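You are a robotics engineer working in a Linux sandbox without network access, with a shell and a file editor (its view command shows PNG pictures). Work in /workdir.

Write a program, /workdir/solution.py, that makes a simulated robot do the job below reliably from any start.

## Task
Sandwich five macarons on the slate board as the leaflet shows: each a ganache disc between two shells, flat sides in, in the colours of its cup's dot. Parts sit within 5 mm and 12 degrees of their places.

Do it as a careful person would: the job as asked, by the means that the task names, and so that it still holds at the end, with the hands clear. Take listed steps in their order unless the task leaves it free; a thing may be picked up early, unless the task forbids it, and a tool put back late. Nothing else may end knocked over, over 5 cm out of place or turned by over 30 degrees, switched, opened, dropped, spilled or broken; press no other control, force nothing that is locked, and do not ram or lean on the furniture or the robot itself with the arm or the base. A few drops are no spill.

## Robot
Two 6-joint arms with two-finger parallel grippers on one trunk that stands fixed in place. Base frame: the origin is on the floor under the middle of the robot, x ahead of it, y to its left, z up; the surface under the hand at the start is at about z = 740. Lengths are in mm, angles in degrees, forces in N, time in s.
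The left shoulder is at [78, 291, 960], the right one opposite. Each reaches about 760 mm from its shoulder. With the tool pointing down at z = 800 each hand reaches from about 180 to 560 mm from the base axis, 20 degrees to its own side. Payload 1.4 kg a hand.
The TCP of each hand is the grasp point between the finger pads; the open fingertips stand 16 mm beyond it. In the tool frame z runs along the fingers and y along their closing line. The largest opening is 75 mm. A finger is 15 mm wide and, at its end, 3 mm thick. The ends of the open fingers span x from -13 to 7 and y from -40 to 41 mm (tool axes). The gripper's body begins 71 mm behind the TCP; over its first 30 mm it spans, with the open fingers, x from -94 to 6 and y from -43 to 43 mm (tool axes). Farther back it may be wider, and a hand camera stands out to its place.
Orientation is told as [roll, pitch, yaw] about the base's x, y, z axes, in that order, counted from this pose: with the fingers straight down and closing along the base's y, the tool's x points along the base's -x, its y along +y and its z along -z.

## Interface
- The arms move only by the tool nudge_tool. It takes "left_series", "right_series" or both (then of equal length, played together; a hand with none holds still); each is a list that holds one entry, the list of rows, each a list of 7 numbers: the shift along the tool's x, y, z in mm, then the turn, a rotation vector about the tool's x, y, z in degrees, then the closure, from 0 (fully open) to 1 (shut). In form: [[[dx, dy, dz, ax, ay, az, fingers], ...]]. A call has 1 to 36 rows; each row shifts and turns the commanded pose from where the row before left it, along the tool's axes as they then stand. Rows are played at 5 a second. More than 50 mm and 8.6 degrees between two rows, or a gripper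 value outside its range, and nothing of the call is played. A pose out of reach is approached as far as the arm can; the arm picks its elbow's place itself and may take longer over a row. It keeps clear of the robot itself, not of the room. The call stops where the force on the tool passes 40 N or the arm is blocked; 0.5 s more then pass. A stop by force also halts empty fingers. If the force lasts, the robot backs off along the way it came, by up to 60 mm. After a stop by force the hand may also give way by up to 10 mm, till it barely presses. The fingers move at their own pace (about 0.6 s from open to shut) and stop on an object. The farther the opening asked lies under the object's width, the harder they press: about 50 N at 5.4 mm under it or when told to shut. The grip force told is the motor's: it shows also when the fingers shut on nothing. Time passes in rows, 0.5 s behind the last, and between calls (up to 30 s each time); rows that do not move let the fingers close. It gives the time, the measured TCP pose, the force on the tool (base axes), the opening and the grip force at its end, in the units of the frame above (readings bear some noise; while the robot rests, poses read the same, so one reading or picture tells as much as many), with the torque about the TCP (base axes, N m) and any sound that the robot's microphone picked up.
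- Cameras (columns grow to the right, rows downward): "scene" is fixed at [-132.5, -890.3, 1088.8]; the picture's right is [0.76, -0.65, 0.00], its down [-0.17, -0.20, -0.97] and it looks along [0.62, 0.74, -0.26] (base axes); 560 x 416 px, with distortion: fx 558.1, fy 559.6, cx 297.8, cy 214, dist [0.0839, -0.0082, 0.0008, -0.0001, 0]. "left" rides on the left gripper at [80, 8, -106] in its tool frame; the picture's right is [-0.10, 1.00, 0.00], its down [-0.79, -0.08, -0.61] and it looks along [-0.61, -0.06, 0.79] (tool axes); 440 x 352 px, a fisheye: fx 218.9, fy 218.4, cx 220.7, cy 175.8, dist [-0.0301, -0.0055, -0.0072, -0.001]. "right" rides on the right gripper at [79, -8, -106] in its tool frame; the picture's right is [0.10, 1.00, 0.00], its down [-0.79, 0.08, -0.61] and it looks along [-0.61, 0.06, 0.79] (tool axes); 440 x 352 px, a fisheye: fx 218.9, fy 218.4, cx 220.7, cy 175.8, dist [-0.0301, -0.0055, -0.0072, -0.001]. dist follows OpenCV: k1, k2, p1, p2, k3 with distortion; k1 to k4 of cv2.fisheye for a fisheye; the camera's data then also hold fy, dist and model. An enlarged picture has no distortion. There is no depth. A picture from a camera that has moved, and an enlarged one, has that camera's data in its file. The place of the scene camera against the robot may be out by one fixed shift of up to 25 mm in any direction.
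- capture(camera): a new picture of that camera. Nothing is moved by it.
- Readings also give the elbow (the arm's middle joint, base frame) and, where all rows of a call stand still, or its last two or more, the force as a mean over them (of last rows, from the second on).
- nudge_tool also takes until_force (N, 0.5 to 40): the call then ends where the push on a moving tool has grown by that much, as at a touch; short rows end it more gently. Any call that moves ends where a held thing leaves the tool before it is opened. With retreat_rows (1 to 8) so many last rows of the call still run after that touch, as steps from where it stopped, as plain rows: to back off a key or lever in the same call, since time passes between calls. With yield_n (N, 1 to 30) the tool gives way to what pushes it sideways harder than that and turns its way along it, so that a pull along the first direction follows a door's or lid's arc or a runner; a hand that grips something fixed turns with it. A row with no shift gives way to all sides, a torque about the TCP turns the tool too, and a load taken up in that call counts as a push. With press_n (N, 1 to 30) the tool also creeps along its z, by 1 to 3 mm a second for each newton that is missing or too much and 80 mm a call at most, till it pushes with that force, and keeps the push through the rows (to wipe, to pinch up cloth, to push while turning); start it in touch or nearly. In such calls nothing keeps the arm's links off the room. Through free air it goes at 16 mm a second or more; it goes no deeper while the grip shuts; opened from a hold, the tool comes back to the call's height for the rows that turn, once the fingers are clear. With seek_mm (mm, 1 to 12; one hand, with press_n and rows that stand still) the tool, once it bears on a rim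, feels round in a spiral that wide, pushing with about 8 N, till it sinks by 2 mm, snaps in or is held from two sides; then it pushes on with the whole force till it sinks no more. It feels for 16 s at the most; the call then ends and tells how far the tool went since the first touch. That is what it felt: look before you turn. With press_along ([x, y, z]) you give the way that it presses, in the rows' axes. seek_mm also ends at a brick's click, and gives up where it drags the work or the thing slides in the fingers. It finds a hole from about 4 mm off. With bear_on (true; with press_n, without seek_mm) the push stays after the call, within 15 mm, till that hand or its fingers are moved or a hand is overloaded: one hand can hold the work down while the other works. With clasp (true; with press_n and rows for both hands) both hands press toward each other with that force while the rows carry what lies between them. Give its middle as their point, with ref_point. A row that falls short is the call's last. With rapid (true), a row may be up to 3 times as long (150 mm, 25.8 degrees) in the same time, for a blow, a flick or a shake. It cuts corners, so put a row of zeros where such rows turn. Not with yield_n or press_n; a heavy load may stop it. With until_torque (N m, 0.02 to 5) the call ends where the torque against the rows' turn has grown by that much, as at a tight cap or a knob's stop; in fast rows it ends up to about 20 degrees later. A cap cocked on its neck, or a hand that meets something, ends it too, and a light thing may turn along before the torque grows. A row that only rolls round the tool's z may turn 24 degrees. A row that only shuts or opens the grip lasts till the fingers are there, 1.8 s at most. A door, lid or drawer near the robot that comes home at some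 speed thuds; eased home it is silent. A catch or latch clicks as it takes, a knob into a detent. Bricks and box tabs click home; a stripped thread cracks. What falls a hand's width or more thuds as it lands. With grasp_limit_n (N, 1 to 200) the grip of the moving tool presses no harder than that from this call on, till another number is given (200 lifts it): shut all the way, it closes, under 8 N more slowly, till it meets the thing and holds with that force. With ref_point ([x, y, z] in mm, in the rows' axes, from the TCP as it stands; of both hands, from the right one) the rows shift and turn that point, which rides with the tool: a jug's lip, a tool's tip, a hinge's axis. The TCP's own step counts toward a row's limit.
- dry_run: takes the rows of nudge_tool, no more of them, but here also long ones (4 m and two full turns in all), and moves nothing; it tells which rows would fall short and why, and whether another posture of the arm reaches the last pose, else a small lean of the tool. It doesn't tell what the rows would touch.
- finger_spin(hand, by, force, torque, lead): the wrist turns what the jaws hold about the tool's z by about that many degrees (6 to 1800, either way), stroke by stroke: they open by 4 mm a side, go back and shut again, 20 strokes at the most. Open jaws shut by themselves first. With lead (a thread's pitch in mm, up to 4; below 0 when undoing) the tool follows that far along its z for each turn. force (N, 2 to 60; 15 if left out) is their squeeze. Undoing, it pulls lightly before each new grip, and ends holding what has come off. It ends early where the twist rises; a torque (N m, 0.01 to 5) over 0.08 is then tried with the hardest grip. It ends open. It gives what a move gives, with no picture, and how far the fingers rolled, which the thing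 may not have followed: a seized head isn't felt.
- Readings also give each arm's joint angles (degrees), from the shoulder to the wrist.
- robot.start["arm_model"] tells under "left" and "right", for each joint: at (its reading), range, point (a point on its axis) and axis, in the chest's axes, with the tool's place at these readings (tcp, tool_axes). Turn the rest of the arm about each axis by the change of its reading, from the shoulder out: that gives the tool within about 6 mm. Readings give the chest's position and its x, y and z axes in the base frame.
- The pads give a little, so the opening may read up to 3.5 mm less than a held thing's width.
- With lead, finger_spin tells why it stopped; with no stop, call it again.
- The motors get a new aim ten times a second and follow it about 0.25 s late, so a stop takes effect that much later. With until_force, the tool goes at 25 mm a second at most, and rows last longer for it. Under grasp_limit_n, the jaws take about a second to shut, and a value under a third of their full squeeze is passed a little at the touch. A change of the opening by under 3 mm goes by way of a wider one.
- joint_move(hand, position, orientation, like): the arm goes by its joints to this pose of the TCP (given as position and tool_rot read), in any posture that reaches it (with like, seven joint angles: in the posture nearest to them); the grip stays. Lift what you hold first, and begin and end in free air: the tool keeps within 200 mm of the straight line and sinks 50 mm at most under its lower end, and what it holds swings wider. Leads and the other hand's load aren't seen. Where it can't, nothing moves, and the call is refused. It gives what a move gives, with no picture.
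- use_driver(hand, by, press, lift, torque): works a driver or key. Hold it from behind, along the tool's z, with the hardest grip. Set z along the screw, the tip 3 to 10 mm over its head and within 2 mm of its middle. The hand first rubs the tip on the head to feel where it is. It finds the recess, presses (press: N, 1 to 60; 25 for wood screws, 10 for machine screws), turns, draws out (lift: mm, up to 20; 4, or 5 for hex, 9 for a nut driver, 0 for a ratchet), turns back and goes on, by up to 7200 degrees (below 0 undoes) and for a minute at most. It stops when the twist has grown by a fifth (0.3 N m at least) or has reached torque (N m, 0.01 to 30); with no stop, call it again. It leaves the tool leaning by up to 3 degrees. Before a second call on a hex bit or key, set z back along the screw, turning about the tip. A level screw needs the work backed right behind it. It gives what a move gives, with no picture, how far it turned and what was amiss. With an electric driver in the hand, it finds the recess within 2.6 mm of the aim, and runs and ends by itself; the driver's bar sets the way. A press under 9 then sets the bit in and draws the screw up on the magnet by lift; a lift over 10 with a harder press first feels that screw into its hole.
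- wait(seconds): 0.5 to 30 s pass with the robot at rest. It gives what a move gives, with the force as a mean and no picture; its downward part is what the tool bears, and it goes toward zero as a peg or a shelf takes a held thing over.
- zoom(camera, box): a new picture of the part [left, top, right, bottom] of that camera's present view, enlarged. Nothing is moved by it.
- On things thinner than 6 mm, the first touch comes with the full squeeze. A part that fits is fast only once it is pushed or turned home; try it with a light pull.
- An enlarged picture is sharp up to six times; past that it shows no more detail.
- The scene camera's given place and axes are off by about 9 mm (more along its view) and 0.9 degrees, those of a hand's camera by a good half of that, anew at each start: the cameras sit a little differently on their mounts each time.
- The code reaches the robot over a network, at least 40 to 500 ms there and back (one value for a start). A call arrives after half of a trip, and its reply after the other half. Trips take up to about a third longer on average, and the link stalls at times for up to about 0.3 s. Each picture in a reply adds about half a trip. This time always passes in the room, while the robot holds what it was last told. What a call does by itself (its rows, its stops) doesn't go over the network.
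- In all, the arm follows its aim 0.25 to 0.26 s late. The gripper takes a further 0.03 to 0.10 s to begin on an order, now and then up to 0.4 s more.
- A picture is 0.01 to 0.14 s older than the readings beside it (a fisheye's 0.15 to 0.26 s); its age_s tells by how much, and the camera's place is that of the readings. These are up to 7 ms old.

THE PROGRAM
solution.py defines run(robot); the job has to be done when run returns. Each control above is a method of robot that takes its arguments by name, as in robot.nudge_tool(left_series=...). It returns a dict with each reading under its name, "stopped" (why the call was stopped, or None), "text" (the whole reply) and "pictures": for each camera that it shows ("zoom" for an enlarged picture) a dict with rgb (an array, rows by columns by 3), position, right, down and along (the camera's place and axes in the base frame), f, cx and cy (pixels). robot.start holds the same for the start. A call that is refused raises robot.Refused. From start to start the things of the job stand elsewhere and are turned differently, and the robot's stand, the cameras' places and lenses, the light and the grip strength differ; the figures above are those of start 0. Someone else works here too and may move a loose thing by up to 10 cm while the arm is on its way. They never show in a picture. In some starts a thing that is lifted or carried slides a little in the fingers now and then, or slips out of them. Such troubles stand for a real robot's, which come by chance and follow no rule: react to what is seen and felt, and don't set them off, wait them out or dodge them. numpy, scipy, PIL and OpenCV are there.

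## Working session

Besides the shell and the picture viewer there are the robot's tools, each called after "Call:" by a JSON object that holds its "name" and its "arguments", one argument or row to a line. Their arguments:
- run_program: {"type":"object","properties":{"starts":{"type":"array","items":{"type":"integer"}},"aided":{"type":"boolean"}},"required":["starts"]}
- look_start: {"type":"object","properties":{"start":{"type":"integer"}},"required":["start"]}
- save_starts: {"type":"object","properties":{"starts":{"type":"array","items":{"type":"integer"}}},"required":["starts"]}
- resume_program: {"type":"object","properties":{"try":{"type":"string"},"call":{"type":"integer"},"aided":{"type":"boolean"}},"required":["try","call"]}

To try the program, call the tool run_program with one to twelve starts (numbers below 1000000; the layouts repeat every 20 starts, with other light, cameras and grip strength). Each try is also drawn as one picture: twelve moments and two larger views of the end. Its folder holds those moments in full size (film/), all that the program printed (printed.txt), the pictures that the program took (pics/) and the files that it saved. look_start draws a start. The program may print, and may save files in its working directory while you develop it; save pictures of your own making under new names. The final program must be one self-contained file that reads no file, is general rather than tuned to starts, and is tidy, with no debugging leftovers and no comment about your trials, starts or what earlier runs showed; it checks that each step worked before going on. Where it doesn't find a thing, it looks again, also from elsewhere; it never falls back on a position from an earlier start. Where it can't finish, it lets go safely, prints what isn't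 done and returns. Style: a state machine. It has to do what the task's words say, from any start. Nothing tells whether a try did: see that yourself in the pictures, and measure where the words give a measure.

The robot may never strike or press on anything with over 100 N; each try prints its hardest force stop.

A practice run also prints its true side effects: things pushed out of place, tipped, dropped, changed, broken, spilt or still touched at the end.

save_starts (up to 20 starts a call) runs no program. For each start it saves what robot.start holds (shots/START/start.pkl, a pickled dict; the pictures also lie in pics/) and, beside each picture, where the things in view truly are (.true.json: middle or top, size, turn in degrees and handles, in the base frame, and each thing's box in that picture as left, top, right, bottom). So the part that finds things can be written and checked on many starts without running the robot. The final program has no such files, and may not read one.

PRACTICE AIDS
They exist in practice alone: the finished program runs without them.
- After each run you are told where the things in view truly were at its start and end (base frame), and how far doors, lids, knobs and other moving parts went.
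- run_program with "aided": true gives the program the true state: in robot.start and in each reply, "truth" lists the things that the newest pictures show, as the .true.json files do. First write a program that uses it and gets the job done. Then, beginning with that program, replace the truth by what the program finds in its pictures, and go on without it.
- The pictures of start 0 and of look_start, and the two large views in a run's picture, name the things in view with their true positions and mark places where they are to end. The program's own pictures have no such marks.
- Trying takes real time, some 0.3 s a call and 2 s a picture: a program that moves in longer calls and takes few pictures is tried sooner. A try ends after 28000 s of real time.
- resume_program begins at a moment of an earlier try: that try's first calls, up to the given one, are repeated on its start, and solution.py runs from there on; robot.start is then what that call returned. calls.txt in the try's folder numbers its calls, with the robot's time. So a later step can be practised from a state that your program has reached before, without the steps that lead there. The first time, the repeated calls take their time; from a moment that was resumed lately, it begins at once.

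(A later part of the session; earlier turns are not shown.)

```bash
cd /workdir && wc -l src/*.py && cat src/a_head.py src/b_geom.py src/e_hand.py
```

```text
  101 src/a_head.py
   93 src/b_geom.py
  341 src/c_vision.py
  135 src/d_calib.py
  112 src/e_hand.py
  301 src/f_scene.py
  124 src/g_plan.py
  287 src/h_job.py
 1494 total
"""Sandwich five macarons on the slate board.

The layers go on in the leaflet's order: all lower shells (flat side up), all
ganache discs, all upper shells (flat side down).  The hand cameras find the
things and calibrate the arms against them; every grasp and every placing is
aimed from a close picture and checked in another one.  A part that no single
arm can bring to its cup is handed over on a free spot of its tray.

Units: mm, degrees, N.  Positions are in the base frame unless said otherwise.
"""
import itertools
from collections import Counter
from copy import copy
from dataclasses import dataclass, field, replace
from enum import Enum, auto

import cv2
import numpy as np
from scipy.optimize import linear_sum_assignment
from scipy.spatial.transform import Rotation

# ---------------------------------------------------------------- the things

TABLE_Z, TRAY_Z, SLATE_Z, RIM_Z = 740.0, 744.0, 753.9, 758.1
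CUP_OFFSETS, DOT_OFFSET = 66.0 * np.arange(-2, 3), 39.8
UP = np.array([0.0, 0.0, 1.0])


def lathe(profile):
    """Points on a body of revolution, from (height, radius) pairs."""
    turn = np.linspace(0, 2 * np.pi, 72, endpoint=False)
    return np.array([[r * np.cos(a), r * np.sin(a), z] for z, r in profile for a in turn])


SHELL_PROFILE = [(-5, 20.0), (-3, 20.65), (-0.5, 20.05), (1.5, 19.2), (3, 17.4), (4.2, 13.5), (5, 5)]
SHAPES = {
    'upper': lathe(SHELL_PROFILE),
    'lower': lathe([(-z, r) for z, r in SHELL_PROFILE]),
    'ganache': lathe([(-4, 17.5), (-3.1, 18.6), (3.1, 18.6), (4, 17.5)]),
    'dot': lathe([(0, 12.55)]),
    'rim': lathe([(0, 24.35)]),
}
# A lower shell's underside is lost in its own shadow, so only its lit top is fitted.
FACES = {**SHAPES, 'lower': lathe([(5, 19.85), (3.3, 20.45)])}

DIAMETER = {'disc': 39.5, 'upper': 41.0, 'lower': 41.0, 'ganache': 37.2, 'dot': 25.1, 'rim': 48.7}
USUAL_Z = {'disc': 749.0, 'dot': SLATE_Z, 'rim': RIM_Z}
HALF_HEIGHT = {'lower': 5.0, 'ganache': 4.0, 'upper': 5.0}
FLAT_UP = {'lower': 1, 'ganache': 0, 'upper': -1}
LAYERS = ['lower', 'ganache', 'upper']
STACK_Z = {'lower': 759.0, 'ganache': 768.0, 'upper': 777.0}    # middles of the parts in a cup

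SHELL_COLOURS = {'green': (150, 188, 111), 'yellow': (217, 188, 81), 'purple': (159, 123, 178),
                 'blue': (107, 156, 190), 'brown': (121, 83, 58)}
GANACHE_COLOURS = {'mango': (240, 150, 58), 'vanilla': (228, 222, 205), 'caramel': (212, 165, 100),
                   'raspberry': (187, 56, 70), 'chocolate': (84, 63, 51)}
COLOURS = {**SHELL_COLOURS, **GANACHE_COLOURS}
# Hue range (degrees) and least saturations by which coloured discs are cut out of a picture.
HUE_BANDS = [((6, 66), (0.24, 0.32, 0.42)), ((66, 145), (0.15, 0.25)), ((172, 228), (0.14, 0.22, 0.3, 0.37)),
             ((245, 320), (0.09, 0.16, 0.22)), ((325, 368), (0.4,))]
WHITE_LEVELS = (110, 130, 150, 170, 190, 210, 228, 243)

LEAFLET_HALF_WIDTH, LEAFLET_LENGTH, LEAFLET_LEAN = 210.0, 300.0, 30.0

# ----------------------------------------------------------------- the robot

CAMERA_MOUNT = {'left': np.array([79.5, 7.8, -106.3]), 'right': np.array([79.5, -7.8, -106.3])}
FINGERTIP = np.array([6.5, 0.0, 16.0])      # tool frame: between the near corners of the tips
FULL_OPENING = 75.3
GRIP_FORCE, TOUCH_FORCE = 10, 12
CLOSE_UP = [110, 70, 330, 246]              # part of a hand camera's view around the fingertips
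# Corners of a finger and of the gripper's body (tool frame; a finger's y counts from its pad).
FINGER_ENDS = [np.array(corners, float) for corners in (
    [(6.5, 0, 16), (6.5, 3, 16), (-3.5, 0, 16), (-3.5, 3, 16), (6.5, 0, -12), (6.5, 7, -12), (-32, 0, -12)],
    [(6.5, 0, -12), (6.5, 7, -12), (-32, 0, -12), (6.5, 0, -66), (6.5, 28, -66), (-94, 0, -66), (-94, 24, -66)])]
GRIPPER_BODY = np.array([(x, y, z) for x in (6, -94) for y in (-62, 62) for z in (-62, -104)], float)
# Balls (x, y, z, radius) that stand for a finger and for the rest of the hand when room is reckoned.
FINGER_BALLS = np.array([(4.5, 1.5, 14, 2), (-2, 1.5, 14, 2), (2, 3, 0, 4.5), (-14, 3, 2, 4),
                         (-3, 7, -25, 9), (-42, 7, -25, 9), (-80, 12, -62, 14)])
BODY_BALLS = np.array([(x, y, -82, 19) for x in (-8, -78) for y in (-46, 0, 46)] + [(82, 0, -110, 20)])
ARM_RADIUS, LEAST_ELBOW = 50.0, 15.0
PLATFORM = np.array([-400, -500, 0]), np.array([168, 500, 856])     # the robot's own stand

# ------------------------------------------------------------------ the work

HOVER_Z = 805.0                                             # of the fingertips, between the places
TIP_HEIGHT = {'lower': 4.5, 'ganache': 1.8, 'upper': 1.2}   # of the fingertips over a held part's underside
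OPEN_BY = 13.0                                              # over a part's width
PITCHES = np.arange(-10.0, 46, 5)
RELAY_COST = 2.5

# Stances as fingertips' x, y, z, then yaw and pitch.
PARKS = {'left': (203, 505, 965, 55, 0), 'right': (265, -443, 965, -35, 0)}
FIRST_LOOKS = [(340, -400, 950, -15, 55), (290, -340, 890, -15, 15), (300, -250, 870, 15, 30), (270, -130, 890, 5, 5)]
# The other looks hold for a leaflet that stands at NEAR_LEAFLET, and are shifted with the real one.
NEAR_LEAFLET = np.array([450.0, -190.0, 0.0])
CLOSE_LOOKS = {
    'right': [(340, -20, 850, 45, 30), (310, -100, 850, -10, 10), (320, -250, 835, 20, 20),
              (300, -500, 850, -25, 10), (380, -490, 835, -20, 30)],
    'left': [(340, 270, 950, -5, 55), (330, 290, 845, -45, 30), (430, 170, 835, -10, 30), (290, 160, 850, -5, 10),
             (330, 40, 845, 10, 25), (300, -20, 855, -50, 20)]}

# ------------------------------------------------------------------ geometry

TOOL_DOWN = np.diag([-1.0, 1.0, -1.0])
JOINTS = [0, 1, 3, 4, 5, 6]


def norm(v):
    return float(np.linalg.norm(v))


def turn(rotvec):
    """Rotation matrix of a rotation vector in degrees (also of a stack of them)."""
    flat = Rotation.from_rotvec(np.reshape(rotvec, (-1, 3)), degrees=True).as_matrix()
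    return flat.reshape(np.shape(rotvec) + (3,))


def rotvec(matrix):
    return Rotation.from_matrix(matrix.reshape(-1, 3, 3)).as_rotvec(degrees=True).reshape(matrix.shape[:-1])


def attitude(yaw, pitch):
    """Tool axes with a level closing line and the fingers leaning forward by pitch."""
    return turn(np.multiply.outer(yaw, UP)) @ turn(np.multiply.outer(pitch, [0, -1, 0])) @ TOOL_DOWN


def bearing(v):
    return float(np.degrees(np.arctan2(v[1], v[0])))


def heading(yaw):
    angle = np.radians(yaw)
    return np.stack([np.cos(angle), np.sin(angle), np.zeros_like(angle)], -1)


def gap(a, b):
    """Distance as seen from above."""
    return norm(np.subtract(a[:2], b[:2]))


def at_height(p, z):
    return np.array([p[0], p[1], z], float)


def flip(matrix):
    """Transpose, for stacks too."""
    return np.swapaxes(matrix, -1, -2)


def apply(matrix, vector):
    """Matrix times vector, for stacks of either."""
    return (matrix @ np.asarray(vector, float)[..., None])[..., 0]


class Chain:
    """Kinematics of one arm."""

    def __init__(self, model, chest):
        self.home = np.array(model['at'])[JOINTS]
        self.limits = np.array(model['range'])[JOINTS]
        self.points = np.array(model['point'])[JOINTS] + chest
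        axes = np.array(model['axis'])[JOINTS]
        self.axes = axes / np.linalg.norm(axes, axis=1, keepdims=True)
        self.tcp = np.array(model['tcp']) + chest
        self.tool = Rotation.from_matrix(np.array(model['tool_axes']).T).as_matrix()
        self.shoulder = self.points[0]

    def forward(self, q):
        """TCP, tool axes, joint points and joint axes at the angles q (also at a stack of them)."""
        steps = turn(self.axes * (q - self.home)[..., None])
        rot, shift = np.broadcast_to(np.eye(3), q.shape[:-1] + (3, 3)), np.zeros(3)
        points, axes = [], []
        for j in range(6):
            points.append(rot @ self.points[j] + shift)
            axes.append(rot @ self.axes[j])
            rot = rot @ steps[..., j, :, :]
            shift = points[-1] - rot @ self.points[j]
        return rot @ self.tcp + shift, rot @ self.tool, np.stack(points, -2), np.stack(axes, -2)

    def inverse(self, p, rot, margin=0.0):
        """Joint angles for a pose (also for a stack), and how far, about in mm, they fall short."""
        q = np.broadcast_to(self.home, p.shape[:-1] + (6,)).copy()
        low, high = self.limits[:, 0] + margin, self.limits[:, 1] - margin
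        for _ in range(20):
            here, rot_here, points, axes = self.forward(q)
            miss = np.concatenate([p - here, 200 * np.radians(rotvec(rot @ flip(rot_here)))], -1)
            jac = np.concatenate([np.cross(axes, here[..., None, :] - points), 200 * axes], -1)
            step = np.degrees(np.linalg.solve(jac @ flip(jac) + 20 * np.eye(6), jac @ miss[..., None]))[..., 0]
            step *= np.minimum(1, 25 / (np.abs(step).max(-1, keepdims=True) + 1e-9))
            q, before = np.clip(q + step, low, high), q
            if np.abs(q - before).max() < 0.003:
                break
        return q, np.linalg.norm(miss, axis=-1)


# --------------------------------------------------------------------- hands

@dataclass
class Stance:
    """Where the fingertips are, which way the hand faces and how far its fingers lean forward."""
    tip: np.ndarray
    yaw: float
    pitch: float

    @property
    def rot(self):
        return attitude(self.yaw, self.pitch)

    def at(self, z):
        return Stance(at_height(self.tip, z), self.yaw, self.pitch)


def stance_of(x, y, z, yaw, pitch):
    return Stance(np.array([x, y, z], float), yaw, pitch)


def camera_axes(picture):
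    return Rotation.from_matrix(np.array([picture['right'], picture['down'], picture['along']]).T).as_matrix()


class Hand:
    """One arm with its gripper and its camera."""

    def __init__(self, robot, side):
        self.robot, self.side = robot, side
        self.chain = Chain(robot.start['arm_model'][side], np.array(robot.start['chest position']))
        self.closure = 0.0
        self._note(robot.start)
        picture = robot.start['pictures'][side]
        self.camera_bias = picture['position'] - (self.read_pos + self.read_rot @ CAMERA_MOUNT[side])
        self.model = Calibration(self.chain, CAMERA_MOUNT[side], self.read_rot.T @ camera_axes(picture),
                                 leads=side == 'right')
        self.park = stance_of(*PARKS[side])
        self.park_angles = self.chain.inverse(self.park.tip, self.park.rot)[0]

    def _note(self, reply):
        self.read_pos = np.array(reply[f'{self.side}_position'], float)
        self.read_rot = Rotation.from_euler('xyz', reply[f'{self.side}_tool_rot'], degrees=True).as_matrix() @ TOOL_DOWN
        self.opening = reply[f'{self.side}_grip_width']

    def angles(self):
        return self.chain.inverse(self.read_pos, self.read_rot)[0]

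    def pose(self):
        """The true place of the fingertips and the true tool axes."""
        return self.model.fingertip_pose(self.angles())

    def stance(self):
        tip, rot = self.pose()
        yaw = bearing(np.cross(rot[:, 1], UP))
        return Stance(tip, yaw, float(np.degrees(np.arctan2(rot[:, 2] @ heading(yaw), -rot[2, 2]))))

    def _play(self, rows, **options):
        """Play rows; False if they were stopped or fell short."""
        for first in range(0, len(rows), 36):
            series = [[[*map(float, row), self.closure] for row in rows[first:first + 36]]]
            reply = self.robot.nudge_tool(**{f'{self.side}_series': series}, **options)
            self._note(reply)
            dbg(' move', self.side[0], len(rows), options, 't', reply['clock'], 'F', reply[f'{self.side}_wrist_force'], 'w', self.opening, reply[f'{self.side}_grasp_force'], reply['stopped'] or '', [k for k in reply if 'reach' in k] or '')  #dbg
            if reply['stopped'] or any('out of reach' in key for key in reply):
                return False
        return True

    def move(self, stances, pace=1.0, rest=1, **options):
        """Go through these stances on straight lines, easing in and out at each."""
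        rows, pos, rot = [], self.read_pos, self.read_rot
        for stance in stances:
            goal_pos, goal_rot = self.model.readings_for(stance.tip, stance.rot)
            shift, twist = rot.T @ (goal_pos - pos), rotvec(rot.T @ goal_rot)
            count = int(np.ceil(1.5 * max(norm(shift) / 48, norm(twist) / 8.4, 0.01) / pace))
            share = np.linspace(0, 1, count + 1)
            share = share ** 2 * (3 - 2 * share)
            rows += [np.r_[turn(twist * a).T @ shift, twist] * (b - a) for a, b in zip(share, share[1:])]
            pos, rot = goal_pos, goal_rot
        done = self._play(rows + [np.zeros(6)] * rest, **options)
        dbg('   to', stance.tip, round(stance.yaw), round(stance.pitch), 'miss', self.pose()[0] - stance.tip, rotvec(self.pose()[1] @ stance.rot.T))  #dbg
        return done

    def settle(self, stance, within=1.0):
        """Make up for what the soft joints fell short of a stance; False if they stay far off."""
        for _ in range(3):
            if norm(self.pose()[0] - stance.tip) < within:
                break
            self.move([stance])
        return norm(self.pose()[0] - stance.tip) < within + 2

    def set_opening(self, width):
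        """The fingers go to this width with the next move."""
        self.closure = float(np.clip(1 - width / FULL_OPENING, 0, 1))

    def grip(self, width):
        self.set_opening(width)
        self._play([np.zeros(6)] * 2, grasp_limit_n=GRIP_FORCE)

    def look(self, close_up=False):
        if close_up:
            picture = self.robot.zoom(camera=self.side, box=CLOSE_UP)['pictures']['zoom']
        else:
            picture = self.robot.capture(camera=self.side)['pictures'][self.side]
        self.read_rot = camera_axes(picture) @ self.model.mount_rot.T
        self.read_pos = picture['position'] - self.camera_bias - self.read_rot @ self.model.mount_pos
        view = View(picture, self.angles(), self.opening)
        self.model.place(view)
        view.block_out()
        return view
```

```bash
cd /workdir && cat src/h_job.py src/g_plan.py
```

```text
# ------------------------------------------------------------- state machine

class State(Enum):
    SURVEY = auto()
    CHOOSE = auto()
    APPROACH = auto()
    GRASP = auto()
    CARRY = auto()
    AIM = auto()
    SET_DOWN = auto()
    CHECK = auto()
    SEARCH = auto()
    INSPECT = auto()
    WIND_UP = auto()
    DONE = auto()


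class Job:
    """Each state is a method that does one step, checks it and names the next state."""

    def __init__(self, robot):
        self.right, self.left = Hand(robot, 'right'), Hand(robot, 'left')
        self.scene = Scene()
        self.planner = Planner(self.scene, [self.right, self.left])
        self.hand = None            # the one that is away from its parking place
        self.transfer = None
        self.yaw = 0.0
        self.grip = None            # the held part's middle from the fingertips, in tool axes
        self.tries = Counter()
        self.given_up = {}          # cup: why

    def run(self):
        state = State.SURVEY
        while state is not State.DONE:
            dbg('==', state.name, self.transfer and str(self.transfer.part))  #dbg
            state = getattr(self, state.name.lower())()

    # -- helpers

    @property
    def part(self):
        return self.transfer.part

    def too_often(self, what, limit):
        """Counts a try at something and tells whether it was one too many."""
        self.tries[what] += 1
        return self.tries[what] > limit

    def travel(self, goal):
        route = self.planner.route(self.hand, goal, self.transfer and self.part)
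        return route is not None and self.hand.move(route)

    def take_turn(self, hand):
        """Park the other hand before this one works."""
        if self.hand not in (None, hand):
            if self.scene.parts:
                self.travel(self.hand.park)
            else:
                self.hand.move([self.hand.park])
        self.hand = hand

    def rise(self):
        return self.hand.move([self.hand.stance().at(HOVER_Z)], pace=0.5)

    def holds_part(self):
        return self.hand.closure == 1 and -6 < self.hand.opening - DIAMETER[self.part.kind] < 3

    def goal(self):
        return self.scene.place_of(self.part) if self.transfer.spot is None else self.transfer.spot

    def grasp_stance(self):
        pitch = self.transfer.pitch
        return Stance(grasp_tip(self.part.kind, self.part.centre, self.yaw, pitch), self.yaw, pitch)

    def release_stance(self, above):
        pitch = self.transfer.pitch
        return Stance(self.goal() + above * UP - attitude(self.yaw, pitch) @ self.grip, self.yaw, pitch)

    def observe(self, close_up=True):
        view = self.hand.look(close_up)
        if self.grip is not None:
            tip, rot = self.hand.pose()
            self.part.centre = tip + rot @ self.grip
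        return view, *self.scene.observe(self.hand, view)

    def measure_grip(self, view):
        """See where the part really sits in the fingers."""
        tip, rot = self.hand.pose()
        expected = tip + rot @ self.grip
        view.block_out()
        sighting = fit_outline(view, self.part.kind, expected, 6)
        if sighting is None or sighting.share < 0.35 or sighting.agreement < 0.6:
            dbg('  held: not seen', sighting and (sighting.share, sighting.agreement))  #dbg
            return False
        miss = sighting.centre(view) - expected
        dbg('  held', self.grip, 'miss', rot.T @ miss, 'world', miss, '%.2f %.2f' % (sighting.share, sighting.agreement))  #dbg
        return True

    # -- states

    def survey(self):
        """Look round with both hands, calibrate them, and find the leaflet, the board and the parts."""
        if self.too_often('survey', 3):
            return State.WIND_UP
        scene, hands = self.scene, (self.right, self.left)
        elsewhere = (self.tries['survey'] - 1) * np.array([-15.0, 25.0, 15.0])
        scene.cups, scene.parts = [], []
        self.take_turn(self.left)
        self.look_round(self.right, FIRST_LOOKS, elsewhere)
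        self.register((0.3, 0.2))
        scene.leaflet = find_leaflet(self.right.model.survey)
        if scene.leaflet is None:
            return State.SURVEY
        for hand in hands:
            self.look_round(hand, CLOSE_LOOKS[hand.side], elsewhere + (scene.leaflet.centre - NEAR_LEAFLET) * [1, 0.6, 0])
        things = self.register((0.3, 0.2, 0.15))
        views = self.right.model.survey + self.left.model.survey
        if any(hand.model.fingertips is None for hand in hands) or not scene.read_board(things, views):
            return State.SURVEY
        if len(scene.find_parts(things, scene.parts)) < len(scene.parts) and self.tries['survey'] < 2:
            return State.SURVEY
        for reach in (7, 4, 3):
            for view in views:
                scene.sight(view, reach)
            for hand in hands:
                hand.model.solve((10, 5, 3, 3))
            scene.adopt_marks()
        scene.leaflet = find_leaflet(self.right.model.survey) or scene.leaflet
        dbg([(c.shell, c.ganache) for c in scene.cups], scene.board, [h.model.flaws for h in hands])  #dbg
        return State.CHOOSE

    def look_round(self, hand, stances, shift):
        self.take_turn(hand)
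        model = hand.model
        for numbers in stances:
            stance = stance_of(*numbers)
            hand.move([replace(stance, tip=stance.tip + shift)], rest=2)
            model.survey.append(hand.look())
            if stance.pitch >= 25:
                model.survey.append(hand.look(close_up=True))
        close_ups = [view for view in model.survey if view.fisheye is None]
        model.fingertips = find_fingertips(close_ups, model.mount_pos, model.mount_rot)

    def register(self, slacks):
        """Calibrate both hands roughly from the round things in their pictures; gives those things."""
        views = self.right.model.survey + self.left.model.survey
        for slack in slacks:
            for view in views:
                view.block_out()
            things = gather(views, slack)
            self.right.model.solve()
            self.left.model.solve()
        return things

    def choose(self):
        """Take the lowest layer that isn't complete, and in it the part that is easiest to bring."""
        waiting = [part for part in self.scene.parts if not part.placed and part.cup not in self.given_up]
        if not waiting:
            return State.INSPECT
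        layer = [part for part in waiting if part.kind == waiting[0].kind]
        transfers = [self.planner.transfer(part) for part in layer if part.centre is not None]
        transfers = [transfer for transfer in transfers if transfer is not None]
        if not transfers:
            self.given_up[layer[0].cup] = f'the {layer[0]} was not found or is out of reach'
            return State.CHOOSE
        transfer = min(transfers, key=lambda t: t.cost + (t.hand is not self.hand))
        dbg('  plan', transfer.part, transfer.hand.side, transfer.pitch, transfer.spot, transfer.cost)  #dbg
        if self.too_often(transfer.part, 8):
            self.given_up[transfer.part.cup] = f'the {transfer.part} could not be brought to its place'
            return State.CHOOSE
        self.take_turn(transfer.hand)
        self.transfer = transfer
        return State.APPROACH

    def approach(self):
        """Bring the open fingers just over the part, looking at it on the way down."""
        hand, part, planned = self.hand, self.part, self.part.centre
        self.yaw = self.planner.best_yaw(hand, part, part.centre, self.transfer.pitch)
        hand.set_opening(DIAMETER[part.kind] + OPEN_BY)
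        if self.yaw is None or not self.travel(self.grasp_stance().at(HOVER_Z)):
            return State.CHOOSE
        if part not in self.observe()[1]:
            return State.SEARCH
        over = self.grasp_stance().at(part.centre[2] + HALF_HEIGHT[part.kind] + 4)
        if not (hand.move([over], pace=0.4) and hand.settle(over, 2)) or part not in self.observe()[1]:
            self.rise()
            return State.SEARCH
        return State.GRASP

    def grasp(self):
        """Go down round the part, shut gently and lift it."""
        hand, part, stance = self.hand, self.part, self.grasp_stance()
        hand.settle(stance.at(hand.pose()[0][2]), 0.8)
        hand.move([stance], pace=0.15, until_force=TOUCH_FORCE)
        if not hand.settle(stance, 0.8):
            self.rise()
            return State.CHOOSE
        hand.grip(0)
        if not self.holds_part():
            hand.grip(DIAMETER[part.kind] + OPEN_BY)
            self.rise()
            return State.SEARCH
        tip, rot = hand.pose()
        self.grip = (part.centre - tip) @ rot * [1, 0, 1]
        self.scene.free_spots.append(at_height(part.centre, TRAY_Z))
        part.mark = None
        self.rise()
        return State.CARRY

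    def carry(self):
        """Bring the part over its goal."""
        self.yaw = self.planner.best_yaw(self.hand, self.part, self.goal(), self.transfer.pitch)
        if self.holds_part():
            self.travel(self.release_stance(0).at(HOVER_Z))
        if not self.holds_part():
            self.grip = None
            return State.SEARCH
        return State.AIM

    def aim(self):
        """See the goal and the part in the fingers, from high up and from just over it."""
        view, _, board_seen = self.observe()
        self.measure_grip(view)
        if self.transfer.spot is None and not board_seen:
            if self.too_often('board', 4) or not self.scene.find_board(self.hand.look()):
                return State.WIND_UP
            return State.CARRY
        over = self.release_stance(10)
        self.hand.move([over], pace=0.4)
        self.hand.settle(over, 2)
        view, _, board_seen = self.observe()
        self.measure_grip(view)
        return State.SET_DOWN

    def set_down(self):
        """Lower the part till it rests, open and lift the empty fingers."""
        hand, part = self.hand, self.part
        hand.settle(self.release_stance(0).at(hand.pose()[0][2]), 0.8)
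        hand.move([self.release_stance(3)], pace=0.15, until_force=TOUCH_FORCE)
        hand.settle(self.release_stance(2), 0.8)
        hand.move([self.release_stance(-1.5)], until_force=TOUCH_FORCE)
        hand.look(True)  #dbg
        hand.grip(DIAMETER[part.kind] + 9)
        self.grip = None
        if self.transfer.spot is None:
            part.centre = self.goal()
            part.cup.stack.append(part)
        else:
            part.put_at(self.goal())
        self.rise()
        return State.CHECK

    def check(self):
        """See that the part lies where it should."""
        view, seen, board_seen = self.observe()
        s = fit_outline(view, self.part.kind, self.part.centre, 6)  #dbg
        dbg('  check', board_seen, s and (s.centre(view) - self.goal(), s.centre_at(view, self.goal()[2])[0] - self.goal(), s.share, s.agreement))  #dbg
        return State.CHOOSE

    def search(self):
        """Look for a part that isn't where it was thought to be."""
        if self.too_often('search', 6):
            return State.WIND_UP
        self.hand.set_opening(FULL_OPENING)
        self.hand.move([self.hand.stance().at(HOVER_Z + 30)])
        view, seen, _ = self.observe(close_up=False)
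        if self.part not in seen:
            self.part.centre = self.part.mark = None
            view.block_out([(part.kind, part.centre) for part in self.scene.known_parts()])
            self.scene.find_parts(gather([copy(view)], 0.15), [self.part])
        return State.CHOOSE

    def inspect(self):
        return State.WIND_UP

    def wind_up(self):
        """Park, and tell what isn't done."""
        self.take_turn(None)
        for cup, why in self.given_up.items():
            print(f'Not done: the {cup.shell} macaron; {why}.')
        return State.DONE


def run(robot):
    Job(robot).run()


# ------------------------------------------------------------------ planning

def grasp_tip(kind, centre, yaw, pitch):
    """Where the fingertips go to hold a part by its widest line (also for stacks of angles)."""
    ahead = np.asarray(5.5 - 0.11 * pitch)[..., None] * heading(yaw)
    return centre - ahead + (TIP_HEIGHT[kind] - HALF_HEIGHT[kind]) * UP


def box_distance(points, low, high):
    return np.linalg.norm(np.maximum(np.maximum(low - points, points - high), 0), axis=-1)


@dataclass
class Transfer:
    """One part's way in one hand: to its cup, or to a free spot from where the other hand goes on."""
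    part: Part
    hand: Hand
    pitch: float
    spot: np.ndarray
    cost: float


class Planner:
    """Chooses hands, stances and ways that are in reach and clear of everything."""

    def __init__(self, scene, hands):
        self.scene, self.hands = scene, hands
        self.free_up_to = 0.0

    def _wall(self):
        """The wall stands somewhere behind the leaflet and behind every place where a part has lain."""
        self.free_up_to = max(self.free_up_to, self.scene.leaflet.centre[0] + 160,
                              *(part.centre[0] + 75 for part in self.scene.known_parts()))
        return self.free_up_to

    def _room(self, hand, tips, rots, opening, carried):
        """For a stack of poses: the arm's room in mm (below 0 if out of reach), and the hand's room among the parts."""
        q, short = hand.chain.inverse(*hand.model.readings_for(tips, rots, 1), margin=4)
        elbow, *wrist = np.moveaxis(hand.chain.forward(q + hand.model.flaws[:6])[2], 1, 0)[2:]
        arm = np.stack([(elbow + wrist[0]) / 2, *wrist], 1) + hand.model.flaws[9:12]
        fingers = FINGER_BALLS + [0, opening / 2, 0, 0]
        balls = np.vstack([fingers, fingers * [1, -1, 1, 1], BODY_BALLS])
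        centres = np.concatenate([tips[:, None] + (balls[:, :3] - FINGERTIP) @ flip(rots), arm], 1)
        radii = np.r_[balls[:, 3], [ARM_RADIUS] * 4]

        leaflet = self.scene.leaflet
        slanted = (centres - at_height(leaflet.centre, TABLE_Z)) @ turn(leaflet.yaw * UP) @ turn([0, LEAFLET_LEAN, 0])
        other = next(h for h in self.hands if h is not hand)
        parked = other.chain.forward(other.park_angles)
        parked = np.vstack([parked[0], parked[2], (parked[2][1] + parked[2][2]) / 2])
        room = np.min([
            box_distance(slanted, [0, -LEAFLET_HALF_WIDTH, 0], [150, LEAFLET_HALF_WIDTH, LEAFLET_LENGTH]) - 10,
            box_distance(centres, *PLATFORM),
            self._wall() - centres[..., 0],
            np.linalg.norm(centres[..., None, :] - parked, axis=-1).min(-1) - 70,
            np.where(radii > 10, centres[..., 2] - RIM_Z + 5, 99)], 0) - radii
        room = np.minimum(room.min(1), np.where(short < 1, q[:, 2] - LEAST_ELBOW, -short))

        parts = [part for part in self.scene.known_parts()
                 if part is not carried and not (carried and part.placed and part.cup is carried.cup)]
        among = [np.maximum(np.linalg.norm((centres - part.centre)[..., :2], axis=-1) - DIAMETER[part.kind] / 2,
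                            centres[..., 2] - part.centre[2] - HALF_HEIGHT[part.kind]) - radii for part in parts]
        return room, np.min(among, (0, 2))

    def ratings(self, hand, part, centre, pitches=PITCHES):
        """For each pitch, the cost of the best way to hold a part at this place, and its yaw."""
        turns = np.arange(-75.0, 76, 15)
        pitch, yaw = np.meshgrid(pitches, bearing(centre - hand.chain.shoulder) + turns, indexing='ij')
        room, among = self._room(hand, grasp_tip(part.kind, centre, yaw.ravel(), pitch.ravel()),
                                 attitude(yaw.ravel(), pitch.ravel()), DIAMETER[part.kind] + OPEN_BY, part)
        cost = np.maximum(1 - room / 25, 0) ** 2 * 3 + np.maximum(1 - among / 6, 0) ** 2 * 4
        cost = np.where((room > 0) & (among > 0), cost, np.inf).reshape(pitch.shape)
        cost = cost + ((pitch - 15) / 12) ** 2 + (turns / 45) ** 2
        return cost.min(1), yaw[0, cost.argmin(1)]

    def best_yaw(self, hand, part, centre, pitch):
        costs, yaws = self.ratings(hand, part, centre, [pitch])
        return yaws[0] if np.isfinite(costs[0]) else None

    def free_spots(self, part):
        """Middles for this part on spots of the trays that other parts have left."""
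        others = [other.centre for other in self.scene.known_parts() if other is not part]
        return [spot + HALF_HEIGHT[part.kind] * UP for spot in self.scene.free_spots
                if all(gap(spot, centre) > 48 for centre in others)]

    def transfer(self, part):
        """The cheapest first leg of a part's way to its cup, or None."""
        picks = {hand: self.ratings(hand, part, part.centre)[0] for hand in self.hands}
        places = {hand: self.ratings(hand, part, self.scene.place_of(part))[0] for hand in self.hands}
        options = [(hand, None, picks[hand] + places[hand]) for hand in self.hands]
        if min(costs.min() for _, _, costs in options) > RELAY_COST:
            for spot in self.free_spots(part):
                stops = {hand: self.ratings(hand, part, spot)[0] for hand in self.hands}
                options += [(first, spot, picks[first] + stops[first] + RELAY_COST + np.min(stops[last] + places[last]))
                            for first, last in itertools.product(self.hands, repeat=2) if gap(spot, part.centre) > 20]
        hand, spot, costs = min(options, key=lambda option: option[2].min())
        return Transfer(part, hand, PITCHES[costs.argmin()], spot, costs.min()) if np.isfinite(costs.min()) else None

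    def _lane(self, hand, y, z):
        """A stance in the free lane in front of the leaflet."""
        tip = np.array([max(self.scene.leaflet.centre[0] - 140, 315), y, z])
        return Stance(tip, 0.7 * bearing(tip - hand.chain.shoulder), 12.0)

    def route(self, hand, goal, carried):
        """Stances that lead to a goal with room to spare, or else with the most room; None if there is none."""
        start = hand.stance()
        a, b = start.tip[1], goal.tip[1]
        detours = [[]] + [[self._lane(hand, y, z) for y in ys] for z in (HOVER_Z, HOVER_Z + 70)
                          for ys in ([(a + b) / 2], [0.75 * a + 0.25 * b], [0.25 * a + 0.75 * b], [a], [b],
                                     [0.75 * a + 0.25 * b, 0.25 * a + 0.75 * b], [a, b])]
        best, most = None, -4.0
        share = np.linspace(0, 1, 14)[:, None]
        for detour in detours:
            stops = np.array([[*s.tip, s.yaw, s.pitch] for s in [start, *detour, goal]])
            path = np.vstack([p + (q - p) * share for p, q in zip(stops, stops[1:])])
            room, among = self._room(hand, path[:, :3], attitude(path[:, 3], path[:, 4]), hand.opening, carried)
            room = np.minimum(room, 2 * among)
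            if room.min() > min(25, room[0] - 2, room[-1] - 2):
                return detour + [goal]
            if room.min() > most:
                best, most = detour + [goal], room.min()
        return best
```

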